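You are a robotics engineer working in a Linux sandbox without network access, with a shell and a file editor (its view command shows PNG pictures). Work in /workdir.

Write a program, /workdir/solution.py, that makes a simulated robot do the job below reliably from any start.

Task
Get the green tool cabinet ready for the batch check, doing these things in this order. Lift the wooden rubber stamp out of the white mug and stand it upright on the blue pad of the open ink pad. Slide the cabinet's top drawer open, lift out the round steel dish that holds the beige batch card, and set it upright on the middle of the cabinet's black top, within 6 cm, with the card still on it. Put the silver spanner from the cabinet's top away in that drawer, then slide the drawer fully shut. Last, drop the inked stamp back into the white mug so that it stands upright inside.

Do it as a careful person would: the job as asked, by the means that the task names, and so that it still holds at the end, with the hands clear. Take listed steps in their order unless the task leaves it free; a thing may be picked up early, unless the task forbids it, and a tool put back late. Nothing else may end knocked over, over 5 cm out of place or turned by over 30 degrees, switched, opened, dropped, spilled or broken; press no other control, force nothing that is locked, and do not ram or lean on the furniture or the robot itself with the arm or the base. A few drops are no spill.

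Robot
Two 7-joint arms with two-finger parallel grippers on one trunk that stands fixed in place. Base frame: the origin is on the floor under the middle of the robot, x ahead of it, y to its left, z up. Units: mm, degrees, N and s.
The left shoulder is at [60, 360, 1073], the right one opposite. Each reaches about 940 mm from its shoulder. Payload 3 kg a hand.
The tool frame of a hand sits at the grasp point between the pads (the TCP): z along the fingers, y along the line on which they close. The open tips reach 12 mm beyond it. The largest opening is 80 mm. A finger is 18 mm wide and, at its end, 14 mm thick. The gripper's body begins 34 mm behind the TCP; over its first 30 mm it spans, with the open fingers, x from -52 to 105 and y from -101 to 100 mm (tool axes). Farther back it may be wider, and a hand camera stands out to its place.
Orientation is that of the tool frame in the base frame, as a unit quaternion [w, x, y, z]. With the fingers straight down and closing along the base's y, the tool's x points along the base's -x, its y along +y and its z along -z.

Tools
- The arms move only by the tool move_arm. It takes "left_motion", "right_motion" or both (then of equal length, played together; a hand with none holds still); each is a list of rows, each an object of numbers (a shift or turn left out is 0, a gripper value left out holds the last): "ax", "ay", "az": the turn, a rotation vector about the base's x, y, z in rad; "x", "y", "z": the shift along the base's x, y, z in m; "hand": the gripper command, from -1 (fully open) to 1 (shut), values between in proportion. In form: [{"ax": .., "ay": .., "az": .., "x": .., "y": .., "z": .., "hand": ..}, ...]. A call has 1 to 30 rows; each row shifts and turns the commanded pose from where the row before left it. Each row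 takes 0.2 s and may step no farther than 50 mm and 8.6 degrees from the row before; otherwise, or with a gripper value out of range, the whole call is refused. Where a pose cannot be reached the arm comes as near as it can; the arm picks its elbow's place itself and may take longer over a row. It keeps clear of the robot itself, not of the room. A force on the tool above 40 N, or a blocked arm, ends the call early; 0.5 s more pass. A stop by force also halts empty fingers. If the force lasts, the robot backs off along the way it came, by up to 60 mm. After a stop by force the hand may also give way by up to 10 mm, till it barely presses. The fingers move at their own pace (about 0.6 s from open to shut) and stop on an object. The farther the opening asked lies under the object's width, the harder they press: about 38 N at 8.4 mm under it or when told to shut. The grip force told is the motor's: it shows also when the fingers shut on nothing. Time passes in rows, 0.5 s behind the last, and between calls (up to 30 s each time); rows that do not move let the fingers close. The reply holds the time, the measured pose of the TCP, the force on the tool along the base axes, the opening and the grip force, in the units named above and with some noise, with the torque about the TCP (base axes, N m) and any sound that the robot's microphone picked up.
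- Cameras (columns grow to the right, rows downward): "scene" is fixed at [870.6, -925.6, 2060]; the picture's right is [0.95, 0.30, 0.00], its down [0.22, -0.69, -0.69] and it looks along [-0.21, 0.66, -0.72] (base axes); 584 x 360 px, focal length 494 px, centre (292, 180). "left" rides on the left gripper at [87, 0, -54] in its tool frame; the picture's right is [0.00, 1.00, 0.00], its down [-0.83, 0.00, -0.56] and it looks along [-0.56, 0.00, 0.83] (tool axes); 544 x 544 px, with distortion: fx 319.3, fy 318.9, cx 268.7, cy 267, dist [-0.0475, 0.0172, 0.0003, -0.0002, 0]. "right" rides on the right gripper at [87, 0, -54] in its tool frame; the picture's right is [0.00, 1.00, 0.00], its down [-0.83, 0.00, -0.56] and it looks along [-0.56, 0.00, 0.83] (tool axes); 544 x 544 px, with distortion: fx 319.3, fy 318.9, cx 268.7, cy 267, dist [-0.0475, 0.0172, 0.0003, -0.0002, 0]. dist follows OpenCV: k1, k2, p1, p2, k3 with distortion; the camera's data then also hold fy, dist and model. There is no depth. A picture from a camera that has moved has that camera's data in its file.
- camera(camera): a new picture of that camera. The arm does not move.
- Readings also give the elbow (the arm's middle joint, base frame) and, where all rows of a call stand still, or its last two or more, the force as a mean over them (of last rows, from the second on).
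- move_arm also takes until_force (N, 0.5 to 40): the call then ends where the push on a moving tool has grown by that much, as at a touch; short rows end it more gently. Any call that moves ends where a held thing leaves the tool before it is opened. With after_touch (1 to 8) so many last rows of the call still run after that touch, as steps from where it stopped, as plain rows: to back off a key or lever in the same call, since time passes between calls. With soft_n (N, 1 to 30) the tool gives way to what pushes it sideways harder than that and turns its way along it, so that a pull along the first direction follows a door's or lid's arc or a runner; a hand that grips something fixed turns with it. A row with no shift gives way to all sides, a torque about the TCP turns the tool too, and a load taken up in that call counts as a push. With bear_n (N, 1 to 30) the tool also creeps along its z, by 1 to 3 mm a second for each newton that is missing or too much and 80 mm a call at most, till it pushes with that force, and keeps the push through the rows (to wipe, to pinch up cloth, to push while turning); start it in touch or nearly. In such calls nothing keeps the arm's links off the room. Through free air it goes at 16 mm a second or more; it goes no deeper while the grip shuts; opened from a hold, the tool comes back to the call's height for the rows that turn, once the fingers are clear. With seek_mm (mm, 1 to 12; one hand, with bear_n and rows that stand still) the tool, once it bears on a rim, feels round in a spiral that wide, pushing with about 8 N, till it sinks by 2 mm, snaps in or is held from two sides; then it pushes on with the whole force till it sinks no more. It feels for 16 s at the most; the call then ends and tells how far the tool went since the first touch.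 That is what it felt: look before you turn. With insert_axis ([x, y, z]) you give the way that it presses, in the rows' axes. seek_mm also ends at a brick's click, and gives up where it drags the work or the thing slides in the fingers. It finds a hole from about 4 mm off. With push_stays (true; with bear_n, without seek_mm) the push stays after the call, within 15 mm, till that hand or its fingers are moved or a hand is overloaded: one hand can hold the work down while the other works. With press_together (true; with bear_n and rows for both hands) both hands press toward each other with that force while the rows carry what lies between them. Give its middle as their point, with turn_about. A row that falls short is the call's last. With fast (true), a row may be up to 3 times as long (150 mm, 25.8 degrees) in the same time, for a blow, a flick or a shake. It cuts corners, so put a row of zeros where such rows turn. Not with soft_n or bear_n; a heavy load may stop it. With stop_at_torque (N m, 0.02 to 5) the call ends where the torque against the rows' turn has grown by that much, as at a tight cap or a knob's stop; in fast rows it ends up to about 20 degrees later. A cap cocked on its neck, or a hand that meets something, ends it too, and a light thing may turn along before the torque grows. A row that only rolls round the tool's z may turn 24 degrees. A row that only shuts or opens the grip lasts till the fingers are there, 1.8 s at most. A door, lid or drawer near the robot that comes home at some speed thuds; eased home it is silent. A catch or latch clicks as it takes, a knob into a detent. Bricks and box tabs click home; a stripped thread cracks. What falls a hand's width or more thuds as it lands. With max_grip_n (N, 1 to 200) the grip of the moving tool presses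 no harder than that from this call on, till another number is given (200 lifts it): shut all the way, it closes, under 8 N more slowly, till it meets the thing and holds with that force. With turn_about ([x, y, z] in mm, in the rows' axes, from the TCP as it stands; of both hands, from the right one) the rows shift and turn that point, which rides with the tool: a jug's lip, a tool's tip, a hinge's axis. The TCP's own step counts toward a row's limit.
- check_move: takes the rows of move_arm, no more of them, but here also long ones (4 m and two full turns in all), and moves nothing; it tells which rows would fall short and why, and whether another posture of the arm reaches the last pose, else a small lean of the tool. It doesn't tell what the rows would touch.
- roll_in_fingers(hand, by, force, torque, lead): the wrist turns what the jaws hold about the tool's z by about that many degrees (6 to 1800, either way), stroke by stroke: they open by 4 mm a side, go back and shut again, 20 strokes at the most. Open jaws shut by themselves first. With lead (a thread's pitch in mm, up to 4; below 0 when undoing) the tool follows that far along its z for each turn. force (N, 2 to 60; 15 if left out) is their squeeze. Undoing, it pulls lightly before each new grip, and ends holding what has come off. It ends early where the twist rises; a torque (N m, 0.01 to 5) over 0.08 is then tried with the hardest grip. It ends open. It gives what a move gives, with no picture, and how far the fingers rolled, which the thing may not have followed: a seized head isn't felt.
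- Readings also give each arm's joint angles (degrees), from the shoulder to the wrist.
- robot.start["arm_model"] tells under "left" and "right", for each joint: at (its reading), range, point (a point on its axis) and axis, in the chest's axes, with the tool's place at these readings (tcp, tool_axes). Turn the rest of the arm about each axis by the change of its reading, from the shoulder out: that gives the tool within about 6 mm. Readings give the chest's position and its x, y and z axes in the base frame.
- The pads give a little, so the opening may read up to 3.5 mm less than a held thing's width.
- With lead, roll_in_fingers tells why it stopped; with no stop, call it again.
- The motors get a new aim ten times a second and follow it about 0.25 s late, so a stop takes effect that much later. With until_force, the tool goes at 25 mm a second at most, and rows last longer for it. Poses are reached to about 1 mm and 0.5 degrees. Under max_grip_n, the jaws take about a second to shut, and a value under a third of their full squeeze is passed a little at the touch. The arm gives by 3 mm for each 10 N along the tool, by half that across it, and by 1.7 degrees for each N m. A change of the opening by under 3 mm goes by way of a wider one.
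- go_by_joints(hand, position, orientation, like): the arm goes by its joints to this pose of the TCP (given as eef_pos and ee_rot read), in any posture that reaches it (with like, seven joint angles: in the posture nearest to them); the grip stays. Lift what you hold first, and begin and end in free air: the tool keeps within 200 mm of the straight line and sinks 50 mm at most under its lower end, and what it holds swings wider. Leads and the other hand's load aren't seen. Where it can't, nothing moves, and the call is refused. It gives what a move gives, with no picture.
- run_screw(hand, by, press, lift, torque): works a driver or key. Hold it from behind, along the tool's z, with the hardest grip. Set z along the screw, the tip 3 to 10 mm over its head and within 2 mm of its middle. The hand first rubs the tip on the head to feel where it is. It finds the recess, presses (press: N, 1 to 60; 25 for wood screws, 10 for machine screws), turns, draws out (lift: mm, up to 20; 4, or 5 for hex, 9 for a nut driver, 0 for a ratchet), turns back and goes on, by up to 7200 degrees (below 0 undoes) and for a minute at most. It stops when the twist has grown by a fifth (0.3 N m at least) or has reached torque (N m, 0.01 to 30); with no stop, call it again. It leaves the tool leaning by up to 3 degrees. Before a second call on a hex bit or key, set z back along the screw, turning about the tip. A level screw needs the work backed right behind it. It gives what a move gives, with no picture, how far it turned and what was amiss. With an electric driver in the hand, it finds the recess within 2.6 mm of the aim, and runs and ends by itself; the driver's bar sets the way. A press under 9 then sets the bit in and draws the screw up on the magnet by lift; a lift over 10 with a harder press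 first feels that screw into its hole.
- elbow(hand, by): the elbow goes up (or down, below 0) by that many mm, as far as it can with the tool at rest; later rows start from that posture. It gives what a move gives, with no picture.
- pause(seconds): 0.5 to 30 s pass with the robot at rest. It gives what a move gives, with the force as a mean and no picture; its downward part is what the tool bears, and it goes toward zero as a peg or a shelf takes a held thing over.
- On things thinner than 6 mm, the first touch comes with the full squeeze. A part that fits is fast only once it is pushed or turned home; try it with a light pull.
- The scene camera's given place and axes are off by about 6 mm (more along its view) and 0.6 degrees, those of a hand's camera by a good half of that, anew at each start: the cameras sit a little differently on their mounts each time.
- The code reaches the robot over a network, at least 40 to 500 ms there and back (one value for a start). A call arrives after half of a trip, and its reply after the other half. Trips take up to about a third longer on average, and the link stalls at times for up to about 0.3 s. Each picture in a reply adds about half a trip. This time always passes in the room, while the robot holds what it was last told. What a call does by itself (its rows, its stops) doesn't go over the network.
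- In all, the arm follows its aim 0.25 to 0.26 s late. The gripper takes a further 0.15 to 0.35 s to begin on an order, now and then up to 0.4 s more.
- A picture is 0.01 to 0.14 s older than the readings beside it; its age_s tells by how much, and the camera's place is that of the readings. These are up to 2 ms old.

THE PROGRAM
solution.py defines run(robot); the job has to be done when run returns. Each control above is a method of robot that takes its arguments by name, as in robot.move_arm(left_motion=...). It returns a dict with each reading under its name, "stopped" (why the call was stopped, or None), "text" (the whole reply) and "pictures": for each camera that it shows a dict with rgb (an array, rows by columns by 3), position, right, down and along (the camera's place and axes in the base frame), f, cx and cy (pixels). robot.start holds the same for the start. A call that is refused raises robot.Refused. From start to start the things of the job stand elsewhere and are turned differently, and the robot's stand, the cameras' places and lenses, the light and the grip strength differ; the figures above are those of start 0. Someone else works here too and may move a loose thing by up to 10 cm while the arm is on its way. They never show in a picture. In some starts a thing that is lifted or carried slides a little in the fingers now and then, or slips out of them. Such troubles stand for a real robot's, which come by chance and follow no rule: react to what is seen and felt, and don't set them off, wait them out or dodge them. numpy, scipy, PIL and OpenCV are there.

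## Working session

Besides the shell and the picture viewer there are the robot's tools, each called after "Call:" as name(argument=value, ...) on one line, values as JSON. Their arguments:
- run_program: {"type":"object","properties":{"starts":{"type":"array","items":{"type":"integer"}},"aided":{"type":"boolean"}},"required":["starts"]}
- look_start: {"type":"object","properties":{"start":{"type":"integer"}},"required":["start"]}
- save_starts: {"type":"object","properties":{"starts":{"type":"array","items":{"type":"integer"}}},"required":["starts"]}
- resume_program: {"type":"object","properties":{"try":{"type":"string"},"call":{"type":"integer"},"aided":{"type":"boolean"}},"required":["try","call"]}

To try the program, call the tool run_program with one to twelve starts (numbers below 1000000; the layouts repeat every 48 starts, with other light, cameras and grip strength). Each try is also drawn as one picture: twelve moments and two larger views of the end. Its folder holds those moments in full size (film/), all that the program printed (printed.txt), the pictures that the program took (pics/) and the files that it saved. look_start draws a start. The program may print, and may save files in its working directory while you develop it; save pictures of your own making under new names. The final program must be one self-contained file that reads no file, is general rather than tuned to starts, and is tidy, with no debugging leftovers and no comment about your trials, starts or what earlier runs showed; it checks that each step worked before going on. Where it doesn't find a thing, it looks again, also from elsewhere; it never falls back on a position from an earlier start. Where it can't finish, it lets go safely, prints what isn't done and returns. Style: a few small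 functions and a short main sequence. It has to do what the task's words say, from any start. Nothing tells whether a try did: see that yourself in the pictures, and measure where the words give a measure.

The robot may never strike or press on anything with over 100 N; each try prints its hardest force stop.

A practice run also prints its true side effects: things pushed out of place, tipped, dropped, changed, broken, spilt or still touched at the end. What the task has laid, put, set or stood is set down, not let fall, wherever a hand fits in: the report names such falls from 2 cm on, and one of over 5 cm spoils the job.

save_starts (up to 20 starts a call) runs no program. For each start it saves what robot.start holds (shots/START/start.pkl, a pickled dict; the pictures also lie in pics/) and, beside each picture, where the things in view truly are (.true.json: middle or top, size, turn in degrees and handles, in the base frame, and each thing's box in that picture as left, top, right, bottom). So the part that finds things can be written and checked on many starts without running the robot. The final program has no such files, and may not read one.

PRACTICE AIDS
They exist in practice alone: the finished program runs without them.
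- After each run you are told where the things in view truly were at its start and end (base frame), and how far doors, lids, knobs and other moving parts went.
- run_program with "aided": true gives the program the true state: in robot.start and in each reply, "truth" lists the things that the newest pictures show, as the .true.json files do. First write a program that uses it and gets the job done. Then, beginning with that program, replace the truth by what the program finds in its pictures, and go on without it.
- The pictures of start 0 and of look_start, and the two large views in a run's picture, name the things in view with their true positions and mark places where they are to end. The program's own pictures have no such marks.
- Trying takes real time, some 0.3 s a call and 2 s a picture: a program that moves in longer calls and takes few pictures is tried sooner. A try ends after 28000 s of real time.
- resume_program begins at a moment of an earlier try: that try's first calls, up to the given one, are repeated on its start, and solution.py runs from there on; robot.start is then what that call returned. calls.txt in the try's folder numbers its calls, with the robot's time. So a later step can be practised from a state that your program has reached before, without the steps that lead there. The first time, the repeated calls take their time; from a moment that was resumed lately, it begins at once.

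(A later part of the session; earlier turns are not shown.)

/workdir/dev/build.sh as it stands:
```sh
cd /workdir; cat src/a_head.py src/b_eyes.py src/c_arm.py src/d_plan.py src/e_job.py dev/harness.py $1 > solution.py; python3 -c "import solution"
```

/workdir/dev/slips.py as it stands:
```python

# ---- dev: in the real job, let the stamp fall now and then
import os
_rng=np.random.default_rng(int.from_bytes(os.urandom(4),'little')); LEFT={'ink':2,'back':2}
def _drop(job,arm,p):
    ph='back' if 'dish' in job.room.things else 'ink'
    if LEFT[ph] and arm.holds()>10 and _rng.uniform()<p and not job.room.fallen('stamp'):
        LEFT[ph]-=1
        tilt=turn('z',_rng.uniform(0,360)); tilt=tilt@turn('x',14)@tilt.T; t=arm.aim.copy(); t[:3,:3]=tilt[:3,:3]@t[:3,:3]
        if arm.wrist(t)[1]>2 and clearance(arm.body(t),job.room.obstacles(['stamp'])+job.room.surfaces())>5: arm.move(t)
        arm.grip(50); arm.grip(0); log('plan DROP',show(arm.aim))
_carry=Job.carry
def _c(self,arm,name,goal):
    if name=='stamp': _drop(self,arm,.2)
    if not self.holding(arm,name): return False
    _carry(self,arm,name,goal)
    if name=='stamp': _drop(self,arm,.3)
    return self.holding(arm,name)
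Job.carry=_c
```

```bash
cd /workdir && cat src/e_job.py
```

```text
# ---------------------------------------------------------------------------------------- doing

class Job:
    """The robot's two arms at work on the cabinet."""

    def __init__(self, robot):
        self.robot, self.room = robot, Room()
        self.eyes = Eyes(robot, self.room)
        self.arms = [Arm(robot, name, self.eyes.cabinet) for name in ("left", "right")]

    def make_way_for(self, arm):
        for other in self.arms:
            if other is not arm:
                other.park()

    def stand_clear(self):
        """Set down whatever is still in a hand, and take both hands away."""
        for arm in self.arms:
            if arm.holds() > 0.5:
                arm.ease_to(raised(arm.aim, FLOOR), 3)
                arm.grip(40)
            arm.park()

    def lookouts(self, target):
        """Send one hand after another to one place after another from which it sees a point."""
        for azimuth, arm in product((0, 55, -55), sorted(self.arms, key=lambda arm: np.linalg.norm(arm.shoulder - target))):
            self.make_way_for(arm)
            if arm.fly(arm.lookout(target, azimuth)):
                yield arm

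    def locate_cabinet(self):
        if not any(self.eyes.align(arm.name) for arm in self.lookouts(np.array([-30, 0, TOP]))):
            raise Failed("I can't make out the cabinet")
        for arm in self.arms:
            arm.refer_to(self.eyes.cabinet)

    def look(self, arm, *wanted):
        """Whether a hand's camera sees all the wanted things from where it is."""
        return set(wanted) <= self.eyes.survey(self.eyes.view(arm.name), *wanted)

    def find(self, *names, near=(-30, 0, TOP)):
        """Look afresh for the things: first near a point, then all over the top and the open drawer."""
        missing, drawer = set(names), [(FACE - self.room.drawer / 2, y, FLOOR) for y in (-150, 150)]
        for target in [near, (0, -200, TOP), (0, 200, TOP)] + (drawer if self.room.drawer > 50 else []):
            for arm in islice(self.lookouts(np.array(target, float)), 3):
                missing -= self.eyes.survey(self.eyes.view(arm.name), *missing)
                if not missing:
                    return
        raise Failed("I can't find the " + " and the ".join(missing))

    def way(self, arm, name, pose, grip):
        """The hand's poses from a thing's place up to its carrying height, and on to where it sees that place."""
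        tools = [shifted(pose @ grip, by) for by in self.room.ways(name, pose[None])[0]]
        back = 100 + 60 * max(tools[0][2, 0], 0)
        view = raised(shifted(tools[2], -back * tools[0][:3, 2]), tools[3][2, 3] + 15)
        return [tools[0], *map(arm.within_reach, tools[1:]), arm.off_the_wall(view)]

    def look_from(self, arm, view, name):
        """Whether a thing shows from a pose of the hand, or else from farther off."""
        farther = shifted(view, (self.room.things[name] - view @ at(z=220))[:3, 3])
        farther = arm.off_the_wall(raised(farther, max(farther[2, 3], view[2, 3] + 20)))
        return any(arm.move(pose) and self.look(arm, name) for pose in (view, farther))

    def holding(self, arm, name):
        low, high = self.room.kind(name).width
        return low < arm.holds() < high

    def pick(self, arm, name, grip, missed):
        """Take a thing up; False if it wasn't where expected or didn't come along."""
        opening, things, expected = self.room.opening(name, grip), self.room.things, self.room.things[name]
        view = self.way(arm, name, expected, grip)[-1]
        self.make_way_for(arm)
        arm.grip(opening)
        if arm.fly(raised(view, HIGH)) and self.look_from(arm, view, name):
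            if change(things[name], expected) > 16:
                return False
            *way, view = self.way(arm, name, things[name], grip)
            above = arm.within_reach(raised(way[2], way[3][2, 3]))
            leeway = 10 if name == "stamp" and at_block(grip) else 4.5
            if (arm.move(above, way[2], way[1], step=25) and arm.straddle(way[0], opening) < leeway
                    and arm.grip(0) and self.holding(arm, name)):
                arm.move(*way[1:], step=20)
                if self.holding(arm, name):
                    return True
            else:
                missed.append(way[0])
            self.let_go(arm, name, grip)
        else:
            missed.append(expected @ grip)
        self.find(name, near=expected[:3, 3])
        return False

    def let_go(self, arm, name, grip):
        arm.grip(self.room.opening(name, grip) - 2)
        arm.move(arm.within_reach(raised(arm.aim, max(arm.aim[2, 3], 1100))), step=25)

    def carry(self, arm, name, goal):
        arm.glide(goal, self.room.via(name, arm.aim[:3, 3], goal[:3, 3]))
        return self.holding(arm, name)

    def regrip(self, arm, name, grip, *wanted):
        """Look with a thing in the hand; returns the grip as it is now, and whether the wanted things showed."""
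        view, pose = self.eyes.view(arm.name), arm.pose() @ np.linalg.inv(grip)
        if name == "stamp":
            pose = self.eyes.stamp_in_hand(view, pose)
            self.eyes.fit_mouth(view, pose)
        return np.linalg.inv(pose) @ arm.pose(), set(wanted) <= self.eyes.survey(view, *wanted, **{name: pose})

    def bring_over(self, arm, name, grip, goals, marks):
        """Carry the held thing over the best goal, looking on the way for the things that mark it; returns the way
        down and the grip, or None if the thing is lost, the marks don't show or no goal can be reached."""
        heights, looking = [0, 70, 140], ()
        for left in range(6, -1, -1):
            grip, seen = self.regrip(arm, name, grip, *looking)
            looking = marks = () if looking and seen else marks
            worth, poses = self.room.best_goals(arm, name, grip[None], goals())
            if worth[0] < -100 or marks and not heights:
                return None
            *_, above, view = way = self.way(arm, name, poses[0], grip)
            if marks:
                aside = 100 * view[:3, 1] * np.sign((arm.aim / 2 - view)[:2, 3] @ view[:2, 1] + 1e-6)
                above = arm.in_the_open(shifted(view, aside + [0, 0, heights.pop(0)]))
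            elif change(above, arm.aim) < 20 or not left:
                return way, grip
            if not self.carry(arm, name, above):
                return None

    def set_down(self, arm, name, way, grip):
        """Lower the held thing to its place; unless it has met something too early, let go and look at it."""
        goal, _, near, above, view = way
        place, approach = goal @ np.linalg.inv(grip), [raised(above, min(above[2, 3], goal[2, 3] + 110))]
        beyond = 2 if FLOOR + 5 < place[2, 3] < RAIL else 12
        if self.room.in_mug(place):
            *approach, near = (shifted(near, [0, 0, z]) for z in (4, -3, -4))   # to take up the arm's play first
            goal, beyond = shifted(goal, [0, 0, 14]), 0     # any lower, the fingers could catch under the mug's lip
        if arm.move(above, *approach, step=25):
            early = arm.ease_to(shifted(goal, [0, 0, -beyond]), 3, near) - beyond
            log("early", early)
            if early < self.room.kind(name).sag and self.holding(arm, name):
                pose = arm.pose() @ np.linalg.inv(grip)
                self.let_go(arm, name, grip)
                self.room.things[name] = pose
                if not self.look_from(arm, view, name):
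                    self.find(name, near=pose[:3, 3])
                return True
        if self.holding(arm, name):
            arm.move(raised(arm.aim, above[2, 3]), above, step=20)
        return False

    def put(self, arm, name, grip, goals, marks):
        """Set the held thing down at the best of the goals, or else on a free place; False if it fell."""
        for aims, signs in [(goals, marks)] * 3 + [(lambda: self.room.spare(self.arms, name), ())] * 2:
            over = self.bring_over(arm, name, grip, aims, signs)
            if over and self.set_down(arm, name, *over):
                return True
            if not self.holding(arm, name):
                break
        else:
            arm.ease_to(raised(arm.aim, FLOOR), 3)
        self.let_go(arm, name, grip)
        self.find(name, *marks, near=(*arm.aim[:2, 3], TOP))
        return False

    def loosen(self, name):
        """Slide a thing that the fingers can't get round to where they can; False if there is no way."""
        room = self.room
        if room.roomy(self.arms, name) or room.kind(name) is KINDS["stamp"]:
            return False
        for nudge in room.hooks() if name == "dish" else room.nudges(self.arms, name):
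            if self.shove(*nudge, room.obstacles([name])):
                self.find(name, near=room.things[name][:3, 3])
                return True
        return False

    def bring(self, name, goals, done, *marks):
        """Set a thing down at one of the goals, even if it has fallen there; if need be, first stand it up,
        slide it clear or set it down halfway."""
        room, missed, nudges, laid, halfway = self.room, [], 0, True, False
        for _ in range(20):
            if laid and done():
                return
            aims, signs = (goals, marks) if upright(room.things[name]) else (lambda: room.standing(self.arms), ())
            worth, arm, grip = room.plan(self.arms, name, aims(), missed)
            log("plan", name, round(worth, 1), arm and arm.name, upright(room.things[name]), arm and name == "stamp" and ('knob' if grip[2,3]>30 else 'LWT'[abs(grip[:3,1]).argmax()]))
            if worth < 10 and nudges < 5 and self.loosen(name):
                nudges += 1
                continue
            stops = room.halfway(self.arms, name, aims()) if arm and worth < (-50 if halfway and laid else 8) else None
            detour = stops and room.plan(self.arms, name, stops, missed)
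            halfway = bool(detour) and detour[0] > worth + 6
            if halfway:
                log("plan relay", name, round(detour[0], 1), detour[1] and detour[1].name, name == "stamp" and ('knob' if detour[2][2,3]>30 else 'LWT'[abs(detour[2][:3,1]).argmax()]))
                (worth, arm, grip), aims, signs = detour, lambda: stops, ()
            if worth < -100:
                break
            laid = self.pick(arm, name, grip, missed) and self.put(arm, name, grip, aims, signs)
            if laid:
                missed.clear()
        if not done():
            raise Failed(f"I can't get the {name} to its place")

    def shove(self, starts, costs, by, solids):
        """Set the shut fingers down at the easiest of the poses and slide them; returns how far they went."""
        tools, plans = np.array([shifted(starts, t * by) for t in (0, 0.5, 1)]), []
        for arm, other in (self.arms, self.arms[::-1]):
            free = np.minimum(clearance(arm.body(tools), solids + self.room.surfaces() + [cylinder(other.shoulder, 170, 0, 1500)]),
                              clearance(placed(tools, HAND), [cylinder(arm.shoulder, 130, 0, 1500)]))
            ease = np.minimum(arm.slack(tools), 3 * free).min(0).clip(None, 60)
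            plans += [(room - cost, arm, start) for room, cost, start in np.broadcast(ease, costs, range(len(starts)))
                      if room > 0 and cost < 100]
        way = unit(by)
        for worth, arm, index in sorted(plans, key=lambda plan: -plan[0])[:4]:
            start = starts[index]
            log("shove", worth, arm.name, start[:3, 3], start[:3, 2], by)
            self.make_way_for(arm)
            if not arm.fly(raised(start, HIGH)):
                continue
            arm.grip(0)
            if arm.move(shifted(start, [0, 0, 30]), step=25) and arm.ease_to(start, 4) < 6:
                arm.move(shifted(start, by - 25 * way), shifted(start, by), step=(5, 2), until_force=14)
                went = (arm.pose() - start)[:3, 3] @ way
                arm.move(shifted(arm.aim, -8 * way), shifted(arm.aim, -8 * way + [0, 0, 130]), step=25)
                return went
            arm.move(shifted(start, [0, 0, 130]))
        return 0

    def widest(self):
        """How far the drawer can come out before it meets the foot of an arm."""
        widest = TRAVEL
        for x, y, _ in (arm.shoulder for arm in self.arms):
            aside = max(abs(y) - 313, 0)
            if aside < 85:
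                widest = min(widest, LIP - x - np.sqrt(85 ** 2 - aside ** 2))
        return widest - 7 * (200 < widest < TRAVEL)

    def pull_ways(self, out):
        """Arms and poses for drawing the shut drawer out: level fingers that pinch the pull."""
        def strain(choice):
            arm, y, azimuth = choice
            wrists = [[LIP - x - 207, y - 3.5 * azimuth, PULL] - arm.shoulder for x in (0, out)]
            return max(abs(np.linalg.norm(wrists, axis=1) - 480)) + 5 * abs(azimuth)

        for arm, y, azimuth in sorted(product(self.arms, range(-250, 251, 50), (0, -15, 15)), key=strain)[:30]:
            roll = 90 if arm.shoulder[1] > y else -90
            way = [at(LIP + x, y, PULL + z) @ hand_down(azimuth, lean, roll) for x, z, lean in
                   [(-45, 200, 45), (-30, 0, 90), (3, 0, 90), (3 - out, 0, 90), (-25 - out, 0, 90), (-25 - out, 200, 45)]]
            if arm.can_move(*way):
                log("pull", arm.name, y, azimuth)
                yield arm, way

    def pull_drawer(self, out):
        self.make_way_for(None)
        for arm, (above, before, start, end, behind, away) in self.pull_ways(out):
            arm.grip(50)
            if arm.move(above, before) and arm.ease_to(start, 5) < 6 and 20 < arm.grip(0) < 28:
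                start = arm.pose()
                arm.move(end, step=18)
                self.room.slide(start[0, 3] - arm.pose()[0, 3])
            arm.grip(50)
            back = arm.aim[:3, 3] - end[:3, 3]
            arm.move(shifted(behind, back), shifted(away, back))
            log("drawer", self.room.drawer)
            if self.room.drawer > out - 15:
                return
            arm.park()
        raise Failed("the drawer doesn't come out")

    def shove_drawer(self, to):
        """Slide the drawer with shut fingers: behind its front to open it, on its pull to shut it."""
        room = self.room
        way, touch, lean = (-1, INSIDE_FRONT + 9, 0) if to > room.drawer else (1, LIP - 15, 22)
        for _ in range(3):
            starts = np.array([at(touch - room.drawer - 15 * way, y, PULL + lean / 3 - 2) @ hand_down(0, lean, roll)
                               for y, roll in grid(range(-240, 241, 40), (0, 180))])
            length = abs(to - room.drawer) + (15 if to else 25)
            went = self.shove(starts, abs(starts[:, 1, 3]) / 20, np.array([way * length, 0, 0]), room.bulk())
            room.slide(room.drawer - way * max(went - 15, 0))
            log("drawer", room.drawer)
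            if abs(room.drawer - to) < 8:
                return
        raise Failed("the drawer doesn't slide all the way")


def ink_stamp(job):
    room = job.room
    job.locate_cabinet()
    job.find("mug", "stamp", "pad", "spanner")
    job.bring("stamp", room.on_pad, room.stamp_on_pad, "pad")


def open_drawer(job):
    job.pull_drawer(min(AJAR, job.widest()))
    if job.widest() > job.room.drawer + 8:
        job.shove_drawer(job.widest())


def centre_dish(job):
    job.bring("dish", job.room.on_middle, lambda: gap(job.room.things["dish"], at(z=TOP)) < 52)


def move_dish(job):
    job.find("dish", near=(FACE - job.room.drawer / 2, 0, FLOOR))
    centre_dish(job)


def stow_spanner(job):
    job.bring("spanner", job.room.into_drawer, lambda: job.room.things["spanner"][2, 3] < RAIL)


def shut_drawer(job):
    job.shove_drawer(0)
    del job.room.things["spanner"]


def return_stamp(job):
    for _ in range(2):
        job.find("mug", "stamp", "dish")
        centre_dish(job)
        job.bring("stamp", job.room.into_mug, job.room.stamp_in_mug, "mug")


STEPS = [("stand the stamp on the ink pad", ink_stamp), ("open the top drawer", open_drawer),
         ("set the dish on the middle of the top", move_dish), ("put the spanner in the drawer", stow_spanner),
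         ("shut the drawer", shut_drawer), ("put the stamp back in the mug", return_stamp)]


def run(robot):
    job, left = Job(robot), list(STEPS)
    try:
        while left:
            left[0][1](job)
            left.pop(0)
    except (Failed, robot.Refused) as why:
        print(f"Stopped: {why}. Not done:", "; ".join(name for name, _ in left))
    job.stand_clear()
```

```bash
cd /workdir && sed -i "s/not job.room.fallen('stamp')/upright(job.room.things['stamp'])/" dev/slips.py && grep -n "def upright" -A4 src/*.py && cat dev/harness.py | head -80 && sh dev/build.sh dev/slips.py && echo built
```

```text
src/d_plan.py:304:def upright(pose):
src/d_plan.py-305-    return pose[2, 2] > 0.95



# ---- development harness
import pickle, time
np.set_printoptions(precision=1, suppress=True, linewidth=200)
NOW={}
def truth_poses(truth):
    N={'rubber stamp':'stamp','enamel mug':'mug','spanner':'spanner','steel parts dish':'dish'}; out={}
    for t in truth:
        n=N.get(t['name'])
        if t['name']=='ink pad' and 'top' in t: n='pad'; p=at(*t['top'],t['yaw'])
        elif n is None: continue
        elif n=='stamp':
            c=np.array(t['centre']); p=at(*c,t['yaw'])
            if t['tilt']>3:
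                z=unit(np.array(t['handles'][0])-c); x=unit(p[:3,0]-z*(z@p[:3,0])+[0,0,1e-3]); p[:3,:3]=np.c_[x,np.cross(z,x),z]
            p=p@at(z=-39)
        else:
            p=at(*t['centre'][:2],t['foot_top_z'][0]+(2 if n=='spanner' else 0),t['yaw'])
            if n=='mug': p=p@at(-15.5)
        out[n]=(p,t.get('tilt',0))
    return out
def show(p): return '%s y%d'%(np.round(p[:3,3]).astype(int),yaw_of(p))+(' t%d'%np.degrees(np.arccos(p[2,2].clip(-1,1))) if p[2,2]<.998 else '')
def log(*a):
    if a[0] in ('   see','   held'):
        name,score,pose=('stamp',*a[1:]) if a[0]=='   held' else a[1:4]; wanted=a[0]=='   held' or a[4]; a=[a[0],name+'!'*wanted,'%.2f'%score]
        if score<.3 and not wanted: return
        if pose is not None:
            a.append(show(pose)); T=NOW.get('truth',{}).get(name)
            if T:
                t=np.linalg.inv(NOW['job'].eyes.cabinet)@T[0]; a.append('err %s'%(pose-t)[:3,3])
                if gap(pose,t)>5 and score>LOOKS[name].least or T[1]>3: a.append(('WRONG ' if gap(pose,t)>5 else '')+'true %s tilt %d'%(show(t),T[1]))
    print(*a, file=open('log.txt', 'a'))
class Spy:
    def __init__(s, robot): s._r=robot; s.start=robot.start; s.Refused=robot.Refused; s.n=0; s.keep(robot.start)
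    def keep(s,r):
        if r.get('pictures'):
            pickle.dump({k:v for k,v in r.items() if k!='text'},open('shot%03d.pkl'%s.n,'wb')); NOW['truth']=truth_poses(r.get('truth',[]))
    def __getattr__(s, name):
        def call(**kw):
            try: r=getattr(s._r,name)(**kw)
            except s.Refused as e: log('REFUSED',name,e); raise
            s.n+=1
            if name=='camera':
                j=NOW.get('job'); r['state']=j and dict(things=dict(j.room.things),drawer=j.room.drawer,cabinet=j.eyes.cabinet,mount=j.eyes.mounts[kw['camera']])
                log('#%d'%s.n,'camera',kw['camera']); s.keep(r); return r
            if name=='check_move':
                if 'short' in r['text']: log('#%d'%s.n,'check',r['text'][:130])
                return r
            h=kw.get('hand') or ('left' if 'left_motion' in kw else 'right')
            rows=kw.get(h+'_motion',[]); j=NOW.get('job'); C=np.linalg.inv(j.eyes.cabinet) if j else np.eye(4)
            ex=[l.replace('the force on the tool changed by as much as was asked; the commanded pose now lies on the row\'s line, as far along as the tool got','touch')[:200] for l in r['text'].split('\n') if not l.startswith(('left_','right_','chest','clock','truth','stops so')) and 'joints allow' not in l]
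            log('#%d'%s.n,r['clock'],h[0].upper(),name[:4],len(rows),kw.get('until_force',''),(C@tool_pose(r,h))[:3,3],'F',np.round(r[h+'_wrist_force']).astype(int),'w',r[h+'_opening'],'q',np.round(r[h+'_joint angles']).astype(int),*ex)
            return r
        return call
_move=Arm.move
def _m(self,*poses,**kw):
    r=_move(self,*poses,**kw); e=self.pose()[:3,3]-poses[-1][:3,3]
    if np.linalg.norm(e)>3.5 and 'until_force' not in kw: log('      off',e,'lean',round(np.degrees(np.arccos(-poses[-1][2,2].clip(-1,1)))))
    return r
Arm.move=_m
_init=Job.__init__
def _i(self,robot): _init(self,robot); NOW['job']=self
Job.__init__=_i
_loc=Job.locate_cabinet
def _l(self):
    rough=self.eyes.cabinet; _loc(self); log('cabinet',self.eyes.cabinet[:2,3],'%.2f'%yaw_of(self.eyes.cabinet),'rough',rough[:2,3])
Job.locate_cabinet=_l
_run=run
def run(robot):
    t=time.process_time()
    try: _run(Spy(robot))
    finally: log('cpu',time.process_time()-t)
built
```

```bash
cd /workdir && cat src/a_head.py src/c_arm.py
```

```text
"""Get the tool cabinet ready for the batch check.

Lengths are in mm, angles in degrees.  Poses are 4 x 4 matrices in the cabinet's frame: the origin
is on the floor under the middle of the top, x points to the wall, y to the left and z up.  A
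thing's own origin is the middle of its foot.
"""
from collections import namedtuple
from itertools import islice, product

import cv2
import numpy as np
from scipy.optimize import minimize
from scipy.spatial.transform import Rotation

# The cabinet
TOP, RIM, RAIL, FLOOR = 960, 972, 931, 852      # heights: mat, its rim, the top's underside, drawer floor
MAT = np.array([220, 330])                      # half sizes of the black mat
FACE, WALL = -230, 238                          # x of the cabinet's front and of the wall behind it
LIP, PULL, PULL_TOP = -262, 916, 928            # the pull: x of its lip when shut, its middle and top height
INSIDE_FRONT, INSIDE_SIDE = -210, 300
AJAR, TRAVEL = 170, 365                         # how far the drawer is drawn by its pull, and in all

# The things
KNOB, MUG_FLOOR, MUG_HEIGHT, PAD_HEIGHT, CARD_HEIGHT = 62, 4, 80, 14, 14


class Failed(Exception):
    """A step that can't be finished."""


# ------------------------------------------------------------------------------------- geometry

def at(x=0, y=0, z=0, yaw=0):
    pose = turn("z", yaw)
    pose[:3, 3] = x, y, z
    return pose


def turn(axis, angle):
    pose = np.eye(4)
    pose[:3, :3] = Rotation.from_euler(axis, angle, degrees=True).as_matrix()
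    return pose


def hand_down(azimuth=0, lean=0, roll=0):
    """Fingers down, leaning toward the azimuth; at roll 0 the camera is on the low, near side."""
    return turn("z", azimuth) @ turn("y", 180 - lean) @ turn("z", roll)


def shifted(poses, by):
    poses = np.array(poses)
    poses[..., :3, 3] += by
    return poses


def raised(pose, height):
    return shifted(pose, [0, 0, height - pose[2, 3]])


def placed(poses, points):
    """Points given in the frame of each pose, in the outer frame."""
    return np.asarray(points, float) @ np.swapaxes(poses[..., :3, :3], -1, -2) + poses[..., None, :3, 3]


def yaw_of(pose):
    return np.degrees(np.arctan2(pose[1, 0], pose[0, 0]))


def gap(a, b):
    return np.linalg.norm(a[:3, 3] - b[:3, 3])


def change(a, b):
    """How far apart two poses of a small thing are, its turn included."""
    return gap(a, b) + 25 * np.linalg.norm(a[:3, :3] - b[:3, :3])


def unit(v):
    return v / np.linalg.norm(v, axis=-1, keepdims=True)


def grid(*axes):
    return np.array(list(product(*axes)), float)


def ring(radius, z=0, count=16):
    a = np.arange(count) * 2 * np.pi / count
    return np.c_[radius * np.cos(a), radius * np.sin(a), np.full(count, z)]


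def box(x0, x1, y0, y1, z0, z1):
    return (x0 + x1) / 2, (y0 + y1) / 2, (z0 + z1) / 2, (x1 - x0) / 2, (y1 - y0) / 2, (z1 - z0) / 2, 0


def cylinder(centre, radius, z0, z1):
    return centre[0], centre[1], (z0 + z1) / 2, 0, 0, (z1 - z0) / 2, radius


def clearance(points, solids):
    """Distance of each set of points (..., n, 3) from the nearest solid; below 0 inside one."""
    x, y, z = np.ascontiguousarray(np.moveaxis(points, -1, 0), np.float32)
    least = np.full(points.shape[:-2], np.inf)
    for cx, cy, cz, hx, hy, hz, radius in np.array(solids, np.float32):
        dx, dy, dz = abs(x - cx) - hx, abs(y - cy) - hy, abs(z - cz) - hz
        side = np.sqrt(dx.clip(0) ** 2 + dy.clip(0) ** 2) + np.maximum(dx, dy).clip(None, 0) - radius
        distance = np.sqrt(side.clip(0) ** 2 + dz.clip(0) ** 2) + np.maximum(side, dz).clip(None, 0)
        least = np.minimum(least, distance.min(-1))
    return least


# ----------------------------------------------------------------------------------------- arms

HAND = np.vstack([
    grid([-19, 19], np.linspace(-100, 100, 9), [-34]), grid([-26, 26], np.linspace(-100, 100, 5), [-65, -95]),
    grid([-52], [-15, 15], [-45, -83]), grid([72, 109], [-15, 15], [-49, -83]), [[45, 0, -76]],
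    ring(45, -105, 8), ring(60, -135, 8), ring(48, -170, 8)])
CROWN = ring(44, -280, 8)                       # the far end of the wrist
STRETCH = 719                                   # shoulder to wrist with the elbow straight
HIGH = 1220                                     # above this height the hands travel freely


def fingers(opening):
    """Points on the outside of the two fingers, for each opening."""
    profile = (0, 11), (7, 11), (14.5, 11), (0, 2), (14.5, 2), (0, -6), (14.5, -6), (20, -16), (0, -26), (26, -26)
    shut = np.array([[x, side * (y + 0.01), z] for x, side, (y, z) in product((-9, 0, 9), (-1, 1), profile)])
    return shut + np.multiply.outer(opening, np.sign(shut) * [0, 0.5, 0])


class Arm:
    """One arm, moved by poses in the cabinet's frame."""

    def __init__(self, robot, name, cabinet):
        self.robot, self.name, self.side = robot, name, 1 if name == "left" else -1
        self.reply, self.parked = robot.start, False
        self.cabinet, self.aim = np.eye(4), tool_pose(robot.start, name)
        self.refer_to(cabinet)

    def refer_to(self, cabinet):
        self.cabinet, self.aim = cabinet, np.linalg.inv(cabinet) @ self.cabinet @ self.aim
        self.shoulder = placed(np.linalg.inv(cabinet), [[60, 360 * self.side, 1073]])[0]

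    def read(self, what):
        return self.reply[f"{self.name}_{what}"]

    def pose(self):
        return np.linalg.inv(self.cabinet) @ tool_pose(self.reply, self.name)

    def wrist(self, poses):
        """For tool poses: the wrist's place, the reach to spare, and the angle of the last joint."""
        x, z = poses[..., :3, 0], poses[..., :3, 2]
        out = poses[..., :3, 3] - 207 * z - self.shoulder
        across = unit(out - (out * z).sum(-1, keepdims=True) * z)
        out = out - 88 * across
        roll = np.degrees(np.arctan2(-(x * np.cross(z, across)).sum(-1), -(x * across).sum(-1)))
        return self.shoulder + out, STRETCH - np.linalg.norm(out, axis=-1), (225 - self.side * roll) % 360 - 225

    def slack(self, poses):
        """How far (mm or degrees) the poses are from the limits of the arm."""
        _, spare, roll = self.wrist(poses)
        return np.minimum.reduce([spare, STRETCH - spare - 300, 110 - roll, roll + 200])

    def body(self, poses):
        """Points on the outside of the hand, the wrist and the forearm."""
        wrist = self.wrist(poses)[0]
        back = unit(self.shoulder - wrist)
        aside = unit(np.cross(back, [0, 0, 1]))
        under = [wrist + a * back + b * aside - [0, 0, 58] for a in (0, 70, 140) for b in (-80, -27, 27, 80)]
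        return np.concatenate([placed(poses, HAND), placed(poses, CROWN), np.stack(under, -2)], -2)

    def within_reach(self, pose):
        """The pose, drawn toward the shoulder as far as the reach asks."""
        while self.wrist(pose)[1] < 4:
            pose = shifted(pose, 2 * unit((self.shoulder - pose[:3, 3]) * [1, 1, 0]))
        return pose

    def rows(self, poses, steps, swing=8):
        rows, last = [], self.aim
        for pose, step in zip(poses, np.broadcast_to(steps, len(poses))):
            shift = pose[:3, 3] - last[:3, 3]
            spin = Rotation.from_matrix(pose[:3, :3] @ last[:3, :3].T).as_rotvec()
            count = int(max(np.linalg.norm(shift) / step, np.degrees(np.linalg.norm(spin)) / swing)) + 1
            values = np.r_[self.cabinet[:3, :3] @ shift / 1000, self.cabinet[:3, :3] @ spin] / count
            rows += [dict(zip(("x", "y", "z", "ax", "ay", "az"), values.tolist()))] * count
            last = pose
        return rows

    def can_move(self, *poses):
        rows = self.rows(poses, 1000, swing=170)
        return "fall short" not in self.robot.check_move(**{self.name + "_motion": rows})["text"]

    def move(self, *poses, step=45, **options):
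        """Go through the poses in straight lines; False if the arm stopped or fell short."""
        rows, self.parked = self.rows(poses, step), False
        for first in range(0, len(rows), 30):
            self.reply = self.robot.move_arm(**{self.name + "_motion": rows[first:first + 30]}, **options)
            if self.reply["stopped"] or "out of reach" in self.reply["text"]:
                self.aim = self.pose()
                return False
        self.aim = poses[-1]
        return True

    def ease_to(self, pose, force, *via):
        """Go the last bit slowly, making up for the arm's own error; returns the way left at a touch."""
        way, self.aim = [self.aim, *via], self.pose()
        way.append(shifted(pose, (way[-1] - pose)[:3, 3] * 20 / max(gap(way[-1], pose), 20)))
        self.move(*way, pose, step=[6] * len(way) + [3], until_force=force)
        return gap(self.pose(), pose)

    def grip(self, opening):
        """Set the fingers; returns the width of what they hold."""
        for _ in range(3):
            self.reply = self.robot.move_arm(**{self.name + "_motion": [{"hand": float(1 - opening / 40)}]})
            if not self.reply["stopped"]:
                break
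            self.aim = self.pose()
            self.move(shifted(self.aim, [0, 0, 1]))
        return self.holds()

    def straddle(self, pose, opening):
        """Ease the open fingers round a thing; if their backs brush against something, narrow them and go on.
        Returns the way left."""
        left = self.ease_to(pose, 4)
        if 2.5 < left < 12:
            self.grip(opening - 5)
            left = self.ease_to(pose, 4)
        return left

    def holds(self):
        return self.read("opening") if self.read("finger_force") > 8 else 0

    def in_the_open(self, pose):
        """The pose, kept well off the wall and within reach."""
        return self.off_the_wall(shifted(pose, [min(WALL - 160 - pose[0, 3], 0), 0, 0]))

    def off_the_wall(self, pose):
        """The pose, moved as far as it takes to keep the wrist off the wall and within reach."""
        return self.within_reach(shifted(pose, [min(WALL - 30 - self.body(pose)[:, 0].max(), 0), 0, 0]))

    def rise(self):
        if self.aim[2, 3] < HIGH - 1:
            self.move(self.in_the_open(raised(self.aim, HIGH)))

    def fly(self, pose):
        """Take the empty hand to a high pose, and the arm to its plain elbow-up posture."""
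        self.rise()
        pose = self.in_the_open(pose)
        ends = np.array([self.aim[:3, 3], pose[:3, 3]]) - self.shoulder
        swing = unit(unit(ends).sum(0)) * np.linalg.norm(ends, axis=1).max() + self.shoulder
        if swing[0] > WALL - 130 and gap(self.aim, pose) > 200:     # in one swing it would come near the wall
            self.fly(shifted(pose, (ends[0] - ends[1]) / 2))
        wrist, _, roll = self.wrist(pose)
        out = self.cabinet[:3, :3] @ (wrist - self.shoulder)
        goal = self.cabinet @ pose
        try:
            self.reply = self.robot.go_by_joints(
                hand=self.name, position=goal[:3, 3].tolist(),
                orientation=np.roll(Rotation.from_matrix(goal[:3, :3]).as_quat(), 1).tolist(),
                like=[float(-self.side * np.degrees(np.arctan2(out[1], out[0]))), 20, 0, 80, 0, 80, float(roll)])
        except self.robot.Refused:
            return self.can_move(pose) and self.move(pose)
        self.aim, self.parked = self.pose() if self.reply["stopped"] else pose, False
        return not self.reply["stopped"]

    def lookout(self, target, azimuth):
        """A high pose from which the camera, facing about that way, has a point in the middle of its clear view."""
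        spot = self.in_the_open(at(*target[:2], 1370, azimuth) @ at(-230) @ hand_down())[:3, 3]
        x, y, z = target - spot
        lean = np.clip(np.degrees(np.arctan2(np.hypot(x, y) + 87, 54 - z)) - 26, 0, 40)
        return at(*spot) @ hand_down(np.degrees(np.arctan2(y, x)), lean)

    def glide(self, goal, via):
        """Take the hand by way of a point to a pose, turning it the way round that the wrist allows."""
        start, spin = self.aim, Rotation.from_matrix((goal @ np.linalg.inv(self.aim))[:3, :3])
        twist = (np.degrees(2 * np.arctan2(*spin.as_quat()[2:])) + 180) % 360 - 180
        swing = (Rotation.from_euler("z", -twist, degrees=True) * spin).as_rotvec()
        paths = []
        for angle in (twist, twist - 360 * np.sign(twist)):
            times = np.linspace(0, 1, 3 + 2 * int(max(abs(angle), 60 * np.linalg.norm(swing)) / 48))
            path = np.array([at(yaw=angle * t) for t in times])
            path[:, :3, :3] = path[:, :3, :3] @ Rotation.from_rotvec(times[:, None] * swing).as_matrix() @ start[:3, :3]
            path[:, :3, 3] = np.transpose([np.interp(times, (0, 0.5, 1), xs) for xs in zip(start[:3, 3], via, goal[:3, 3])])
            paths.append(path)
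        path = min(paths, key=lambda poses: abs(np.diff(self.wrist(poses)[2])).sum())
        keep = self.in_the_open if abs(twist) + 60 * np.linalg.norm(swing) > 30 else self.within_reach
        return self.move(*map(keep, path[1:-1]), goal, step=30)

    def park(self):
        if not self.parked:
            azimuth = 25 * self.side - yaw_of(self.cabinet)
            self.parked = self.fly(at(*self.shoulder[:2], 1350, azimuth) @ at(480) @ hand_down())


def tool_pose(reply, hand):
    """A hand's measured pose in the base frame."""
    pose = at(*reply[hand + "_eef_pos"])
    pose[:3, :3] = Rotation.from_quat(np.roll(reply[hand + "_ee_rot"], -1)).as_matrix()
    return pose
```

```bash
cd /workdir && cat src/d_plan.py
```

```text
# ------------------------------------------------------------------------------------- planning

class Kind:
    """How a thing is handled: its grips with their costs, its outline, and the fingers' settings."""

    def __init__(self, grips, outline, opening, width, sag, carry, hub=0):
        self.grips = np.array([grip for grip, _ in grips])
        self.costs = np.array([cost for _, cost in grips], float)
        self.outline, self.opening, self.width = outline, opening, width
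        self.sag = sag                                  # how far it may hang lower than thought
        self.carry, self.hub = carry, hub               # the height at which a point on its axis is carried


def tip_depth(lean):
    """How far the lowest corner of a leaning finger lies under the grasp point."""
    return 11 * np.cos(np.radians(lean)) + 9 * np.sin(np.radians(lean))


def fallen_grips():
    """Grips, with their costs, for the fallen stamp: at its knob, and across its block's thickness, width or length."""
    for azimuth, side, lean, roll, skew in grid(range(0, 360, 90), (0, -13, 13), range(45, 136, 15), (0, 180), (0, -27, 27)):
        yield at(z=KNOB - 1) @ hand_down(azimuth + side, lean) @ at(0, 0, -5, roll + skew), (abs(side) + abs(skew)) / 4
    for end, azimuth, side, roll, skew in grid((0, 180), range(90, 271, 15), (0, -14, 14), (-90, 90), (0, -14, 14)):
        yield at(yaw=end) @ at(23, 0, 9.5) @ hand_down(azimuth, 90 + side, roll + skew) @ at(z=-4), 4 + (abs(side) + abs(skew)) / 4
    for end, skew, lean, roll in grid(range(0, 360, 90), (0, -14, 14), range(90, 175, 12), (0, 180)):
        yield at(yaw=end) @ at(4 if end % 180 else 21, 0, 9.5) @ turn("x", skew) @ hand_down(180, lean, roll) @ at(z=-2), 4 + abs(skew) / 4


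def at_block(grips):
    return grips[..., 2, 3] < KNOB / 2


def stamp_opening(grips, at_knob):
    """How wide the fingers open for each grip of the stamp."""
    return np.where(at_block(grips), 2 * abs(grips[..., :3, 1]) @ BASE + 17, at_knob).clip(0, 80)


def clears_stamp(grip):
    """Whether the open hand fits round the stamp at a grip."""
    half = stamp_opening(grip, 39) / 2
    hand = [box(-20, 20, -100, 100, -99, -34), box(-52, 0, -15, 15, -83, -45),
            *[box(-9, 9, *sorted([s * half, s * (half + thick)]), -34, end) for s in (-1, 1) for thick, end in ((14.5, 11), (21, -10))]]
    return clearance(placed(np.linalg.inv(grip), LOOKS["stamp"].shape[:, :3]), hand) > 1


STAMP_OUTLINE = np.vstack([grid([-31, 0, 31], [-16, 16], [3, 19]), ring(16, KNOB, 4), [[0, 0, 78]]])
KINDS = {
    "stamp": Kind([(at(z=KNOB) @ hand_down(azimuth, lean) @ at(-min(lean / 5, 6), 0, -6.5, roll),
                    0.25 * lean + 2 * (roll and lean > 30))
                   for azimuth, lean, roll in grid(range(0, 360, 15), range(0, 57, 8), (0, 180))],
                  STAMP_OUTLINE, opening=38, width=(24, 33), sag=14, carry=1116, hub=KNOB),
    "fallen stamp": Kind([(grip, cost) for grip, cost in fallen_grips() if clears_stamp(grip)],
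                         STAMP_OUTLINE, opening=39, width=(14, 68), sag=14, carry=1116, hub=KNOB),
    "dish": Kind([(at(yaw=angle) @ at(y=48, z=17) @ turn("x", -16) @ at(z=tip_depth(lean))
                   @ hand_down(azimuth, lean, roll), 0.2 * lean)
                  for angle, azimuth, lean, roll in grid(range(0, 360, 15), (0, 180), (0, 15, 30, 42), (0, 180))
                  if lean or not azimuth],
                 np.vstack([ring(55, 35), ring(45, 3), grid([-64, 0, 64], [-38, 38], [CARD_HEIGHT])]),
                 opening=24, width=(0.5, 8), sag=26, carry=1070),
    "spanner": Kind([(at(x=along, z=2 + tip_depth(lean)) @ hand_down(azimuth, lean, roll), 0.2 * abs(along) + 0.4 * lean)
                     for along, azimuth, lean, roll in grid(range(-48, 37, 12), (0, 180), (0, 12, 25), (0, 180))
                     if lean or not azimuth],
                    grid(np.linspace(-87, 87, 7), [-13, 13], [4]), opening=26, width=(2, 16), sag=22, carry=1070)}
# What the things take up: upright cylinders by the middle of their top and their radius; for the stamp, balls.
BULK = {"mug": [(0, 0, 80, 44), (62, 0, 72, 14)], "dish": [(0, 0, 35, 56), (0, 0, 15, 74)],
        "stamp": [(x, 0, 10, 16) for x in (-18, 0, 18)] + [(0, 0, 30, 8), (0, 0, 45, 11), (0, 0, KNOB, 16)],
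        "pad": [(x, y, z, 42) for x in (-22, 22) for y, z in ((0, 2), (72, -7))],
        "spanner": [(x, 0, 7, 8.5) for x in range(-54, 55, 12)] + [(-76, 0, 9, 12), (73, 0, 9, 16)]}
POKES = np.array([at(z=2 + tip_depth(lean)) @ hand_down(azimuth, lean, roll)
                  for azimuth, lean, roll in grid(range(0, 360, 30), (0, 45), (0, 180)) if lean or not roll])
TIGHT, AMPLE = -3, 22                           # the least room that may still do, and more than enough


class Room:
    """What is known of the cabinet: where the things are and how far the drawer is out."""

    def __init__(self):
        self.things, self.drawer = {}, 0.0

    def kind(self, name):
        return KINDS["fallen stamp" if name == "stamp" and not upright(self.things[name]) else name]

    def opening(self, name, grips):
        opening = self.kind(name).opening
        return stamp_opening(grips, opening) if name == "stamp" else np.full(grips.shape[:-2], opening)

    def rest(self, name):
        """The way in which a thing rests now."""
        return min(all_rests(name), key=lambda rest: np.linalg.norm(rest[2, :3] - self.things[name][2, :3]))

    def in_mug(self, poses):
        off = poses[..., :3, 3] - self.things["mug"][:3, 3]
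        return (np.linalg.norm(off[..., :2], axis=-1) < 25) & (off[..., 2] < MUG_HEIGHT - 15)

    def surfaces(self):
        return [box(FACE, -FACE, -340, 340, RAIL, TOP), box(LIP - self.drawer, -FACE, -313, 313, 0, FLOOR),
                box(WALL, 2000, -3000, 3000, 0, 3000)]

    def edges(self):
        """The mat's rim and the drawer's walls."""
        solids = [box(LIP - self.drawer, INSIDE_FRONT - self.drawer, -313, 313, 800, PULL_TOP)]
        for s in (-1, 1):
            solids += [box(*sorted([s * MAT[0], -s * FACE]), -340, 340, RAIL, RIM),
                       box(FACE, -FACE, *sorted([s * MAT[1], s * 340]), RAIL, RIM),
                       box(INSIDE_FRONT - self.drawer, 0, *sorted([s * INSIDE_SIDE, s * 320]), 800, PULL_TOP)]
        return solids

    def bulk(self, but=()):
        """The things, as upright cylinders."""
        tops = [(placed(pose, [point])[0] + [0, 0, radius * (name == "stamp")], radius)
                for name, pose in self.things.items() if name not in but for *point, radius in BULK[name]]
        return [cylinder(top, radius, (FLOOR if top[2] < RAIL else TOP) - 20, top[2]) for top, radius in tops]

    def obstacles(self, but=()):
        return self.edges() + self.bulk(but)

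    def slide(self, to):
        """Note that the drawer, with what lies in it, has moved."""
        for name, pose in self.things.items():
            if pose[2, 3] < RAIL:
                self.things[name] = shifted(pose, [self.drawer - to, 0, 0])
        self.drawer = to

    def ways(self, name, poses):
        """For each pose of a thing, the shifts that take it out from under the top or out of the mug and up to
        its carrying height; the stamp rises away from a near edge."""
        kind, ways = self.kind(name), np.zeros((len(poses), 4, 3))
        under = placed(poses, kind.outline)[..., 0].max(-1) - FACE + 10
        ways[:, 2:, 0] = -np.where(poses[:, 2, 3] < RAIL, under.clip(0), 0)[:, None]
        ways[:, 1:3, 2] = 24
        if name == "stamp":
            ways[:, 2, 2] += 62 * self.in_mug(poses)
            inward = poses[:, :3, 3].clip([-110, -200, 0], [WALL, 200, HIGH]) - poses[:, :3, 3]
            room = clearance(poses[:, None, :3, 3] + inward[:, None] * [[0.5], [1]], self.bulk(["stamp", "pad"]))
            ways[:, 3] = inward * (room[:, None] > 60)
        ways[:, 3, 2] = np.maximum(kind.carry - poses[:, 2, 3] - kind.hub * poses[:, 2, 2], ways[:, 2, 2])
        return ways

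    def ease(self, arm, name, poses, grips):
        """The least room (to the arm's limits and to the obstacles) with the thing at each of the
        poses in each of the grips, on the whole way up from there; below -100 where that can't work."""
        if len(poses) > 1 and len(poses) * len(grips) > 2000:
            return np.vstack([self.ease(arm, name, half, grips) for half in np.array_split(poses, 2)])
        ways = self.ways(name, poses)
        ways = np.concatenate([ways, ways[:, 2:].mean(1, keepdims=True)], 1)
        tools = shifted(np.repeat((poses[:, None] @ grips)[:, :, None], 5, 2), ways[:, None])
        inside = np.broadcast_to(self.in_mug(poses)[:, None] & (name == "stamp"), tools.shape[:2])
        lean = np.degrees(np.arccos(-tools[:, :, 0, 2, 2].clip(-1, 1)))
        ease = np.minimum(arm.slack(tools[:, :, :3]).min(-1), np.where(inside, 30 - 0.56 * lean, 2 * (70 - lean))).clip(None, AMPLE)
        good = ease > TIGHT
        tools = tools[good]
        body = clearance(arm.body(tools), self.obstacles([name]) + self.surfaces()).min(-1)
        tips = placed(tools[:, :3], fingers(self.opening(name, grips)[good.nonzero()[1], None]))
        room = np.where(inside[good], AMPLE, clearance(tips, self.obstacles([name])).min(-1))
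        room = np.minimum(2 * room + 3, 12 * clearance(tips[:, 0], self.surfaces()) + 8)
        ease[good] = np.minimum.reduce([ease[good], body, np.maximum(room, room / 5)])
        return ease - 30 * (ease <= 0) - 100 * (ease <= TIGHT)

    def roomy(self, arms, name):
        return any(self.ease(arm, name, self.things[name][None], self.kind(name).grips).max() > 9 for arm in arms)

    def best_goals(self, arm, name, grips, goals):
        """For each grip: the worth of the best of the goals, and that goal."""
        poses, costs = goals
        worth = self.ease(arm, name, poses, grips) - costs[:, None]
        return worth.max(0), poses[worth.argmax(0)]

    def plan(self, arms, name, goals, missed):
        """The worth, arm and grip of the best way to take a thing to one of the goals; grips near
        poses of the hand that have missed it are worth less."""
        kind, plans = self.kind(name), []
        costs = kind.costs + [sum(20 * (change(self.things[name] @ grip, miss) < 20) for miss in missed) for grip in kind.grips]
        for arm in arms:
            take = self.ease(arm, name, self.things[name][None], kind.grips)[0]
            good = np.flatnonzero(take > -100)
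            if len(good):
                put = self.best_goals(arm, name, kind.grips[good], goals)[0]
                worth = np.minimum(take[good], put) + 0.2 * (take[good] + put) - costs[good]
                plans.append((worth.max(), arm, kind.grips[good[worth.argmax()]]))
        return max(plans, key=lambda plan: plan[0], default=(-np.inf, None, None))

    def free(self, name, poses, costs, margin):
        """Those of the poses at which the thing touches nothing; a tight place costs more."""
        room = clearance(placed(poses, KINDS[name].outline), self.obstacles([name]))
        if room.max() <= 3:
            raise Failed(f"there is no room for the {name}")
        return poses[room > 3], (costs + (margin - room).clip(0))[room > 3]

    def anywhere(self, arms, name, rests):
        """Roomy places on the top, handy for both arms, with the thing resting in one of the given ways."""
        spots = grid(range(-120, 121, 30), range(-210, 211, 30), [TOP + 5])
        room = clearance(spots[:, None], self.obstacles([name]))
        reach = np.sort([np.linalg.norm(spots - arm.shoulder, axis=1) for arm in arms], 0)
        order = np.argsort(0.7 * reach[1] + 0.3 * reach[0] - 2.5 * room.clip(None, 130) + 1000 * (room < 45))
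        chosen = []
        for spot in spots[order]:
            if len(chosen) < 6 and all(np.linalg.norm(spot - other) > 50 for other in chosen):
                chosen.append(spot)
        poses = np.array([at(x, y, TOP, yaw) @ rest for x, y, _ in chosen for yaw in range(0, 360, 30) for rest in rests])
        return self.free(name, poses, np.zeros(len(poses)), 20)

    def spare(self, arms, name):
        """Places for setting a thing down anyhow, if possible upright."""
        poses, costs = self.anywhere(arms, name, all_rests(name))
        return poses, costs + 10 * (poses[:, 2, 2] < 0.9)

    def standing(self, arms):
        """Places for standing the stamp up; from a slight tilt it settles by itself."""
        tilts = [at()] + [at(z=10) @ turn("y", angle) for angle in (-18, 18)] + [at(z=2) @ turn("x", angle) for angle in (-9, 9)]
        poses, costs = self.anywhere(arms, "stamp", tilts)
        return poses, costs + 3 * (poses[:, 2, 2] < 0.999)

    def on_pad(self):
        shifts = grid((-11, 0, 11), (-6, 0, 6), (-8, 0, 8, 172, 180, 188))
        off = abs(shifts[:, 0]) * 0.5 + abs(shifts[:, 1]) + abs((shifts[:, 2] + 90) % 180 - 90) * 0.7
        return np.array([self.things["pad"] @ at(x, y, 0, yaw) for x, y, yaw in shifts])[off < 12], off[off < 12]

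    def stamp_on_pad(self):
        stamp = np.linalg.inv(self.things["pad"]) @ self.things["stamp"]
        return upright(stamp) and (abs(placed(stamp, STAMP_OUTLINE)[:, :2]) < [52, 33]).all()

    def stamp_in_mug(self):
        stamp = self.things["stamp"]
        return upright(stamp) and self.in_mug(stamp) and stamp[2, 3] < TOP + 20

    def into_mug(self):
        return np.array([at(*self.things["mug"][:2, 3], TOP + MUG_FLOOR, yaw) for yaw in range(0, 360, 15)]), np.zeros(24)

    def on_middle(self):
        spots = np.vstack([[[0, 0, 0]], ring(20, count=6), ring(40, count=8)])
        poses = np.array([at(x, y, TOP, yaw) for x, y, _ in spots for yaw in range(0, 360, 20)])
        return self.free("dish", poses, 0.25 * np.hypot(poses[:, 0, 3], poses[:, 1, 3]), 15)

    def into_drawer(self, name="spanner", heights=(0, 15, 40)):
        """Places in the open part of the drawer; where the hand doesn't fit in, a little over its floor."""
        middle = (INSIDE_FRONT - self.drawer + FACE) / 2
        spots = grid((-45, 0), (-160, -80, 0, 80, 160), heights, range(0, 360, 30))
        poses = np.array([at(middle + x, y, FLOOR + z, yaw) for x, y, z, yaw in spots])
        clear = placed(poses, KINDS[name].outline)[..., 0].max(1) < FACE - 10
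        return self.free(name, poses[clear], abs(spots[clear, :3]) @ [0.05, 0.01, 0.7], 12)

    def hooks(self):
        """Ways to draw the dish out from under the top with shut fingers: their first poses, costs, and the stroke."""
        x, y, z = self.things["dish"][:3, 3]
        starts = np.array([at(x - 34, y, FLOOR + tip + tip_depth(lean)) @ hand_down(0, lean, roll)
                           for tip, lean, roll in grid((19, 25), (0, 15, 30, 45), (0, 180))])
        return [(starts, 0, np.array([-stroke, 0, 0])) for stroke in (80, 60, 45, 30) if z < RAIL and x - stroke > FACE - 95]

    def nudges(self, arms, name):
        """Likewise for pushing the spanner or the fallen stamp; those that leave it handiest come first."""
        pose, kind, others, nudges = self.things[name], self.kind(name), self.obstacles([name]), []
        points, surface = np.array(BULK[name])[:, :3], FLOOR if pose[2, 3] < RAIL else TOP
        for way, aside in grid(range(0, 360, 30), (0, -0.6, 0.6)):
            frame = at(*placed(pose, points).mean(0)[:2], surface, yaw_of(pose) + way)
            x, y, _ = placed(np.linalg.inv(frame) @ pose, points).T
            after = frame @ at(55 - 50 * abs(aside), yaw=-45 * aside) @ np.linalg.inv(frame) @ pose
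            line = aside * (abs(y).max() + 14)
            if clearance(placed(after, points), others) < 14 or (abs(aside) and abs(line) < 20):
                continue
            starts = np.array([frame @ at(x[abs(y - line).argsort()[:2]].min() - back, line) @ POKES for back in range(6, 56, 2)])
            tips = placed(starts, fingers(0))
            room = np.minimum.reduce([clearance(tips, self.obstacles())]
                                     + [clearance(tips + on * frame[:3, 0], others) for on in (15, 30, 45)])
            back = (room.clip(None, 4) - 0.1 * np.arange(len(room))[:, None]).argmax(0), np.arange(len(POKES))
            ease = max(self.ease(arm, name, after[None], kind.grips).max() for arm in arms)
            nearer = min(unit(pose[:3, 3] - arm.shoulder) @ frame[:3, 0] for arm in arms) < -0.5
            if room[back].max() > -1 and (ease > -100 or nearer):
                costs = 4 * (4 - room[back]).clip(0) + 100 * (room[back] < -1) + back[0] / 2
                worth = min(ease, 15) - 4 * abs(aside) - 8 * (way % 90 > 0) - costs.min() / 3
                nudges.append((worth, starts[back], costs, 62 * frame[:3, 0]))
        return [nudge[1:] for nudge in sorted(nudges, key=lambda nudge: -nudge[0])]

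    def halfway(self, arms, name, goals):
        """Free places from which one of the arms can take the thing on to the goals."""
        kind, (poses, costs) = self.kind(name), self.anywhere(arms, name, [self.rest(name)])
        if self.things[name][2, 3] < RAIL:
            poses, costs = map(np.concatenate, zip((poses, costs), self.into_drawer(name, [0])))
        onward = np.full(len(poses), -200.0)
        for arm in arms:
            take = self.ease(arm, name, poses, kind.grips)
            good = take.max(0) > 0
            if good.any():
                put = self.best_goals(arm, name, kind.grips[good], goals)[0]
                worth = np.minimum(take[:, good], put) - kind.costs[good]
                onward = np.maximum(onward, worth.max(1))
        return poses, costs + (AMPLE - 5 - onward).clip(0) + [100 * (change(pose, self.things[name]) < 25) for pose in poses]

    def via(self, name, start, end):
        """A point by which to carry a thing, so that it passes neither over other things nor near an edge."""
        vias = np.vstack([[(start + end) / 2], grid(range(-300, 121, 30), range(-270, 271, 45), [end[2]])])
        times = np.linspace(0, 1, 8)[:, None, None]
        points = np.concatenate([start + times * (vias - start), vias + times * (end - vias)]) * [1, 1, 0] + [0, 0, TOP + 5]
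        room = np.minimum.reduce([clearance(points[:, :, None], self.bulk([name])) + 30, MAT[1] - abs(points[..., 1]),
                                  points[..., 0] + MAT[0] + self.drawer])
        lengths = np.linalg.norm([vias - start, end - vias], axis=2)
        return vias[(lengths * (1 + (90 - room).clip(0).reshape(2, 8, -1).mean(1) / 12)).sum(0).argmin()]


def all_rests(name):
    return [rest @ turn("z", flip) for rest in LOOKS[name].rests for flip in (0, 180)]


def upright(pose):
    return pose[2, 2] > 0.95
```

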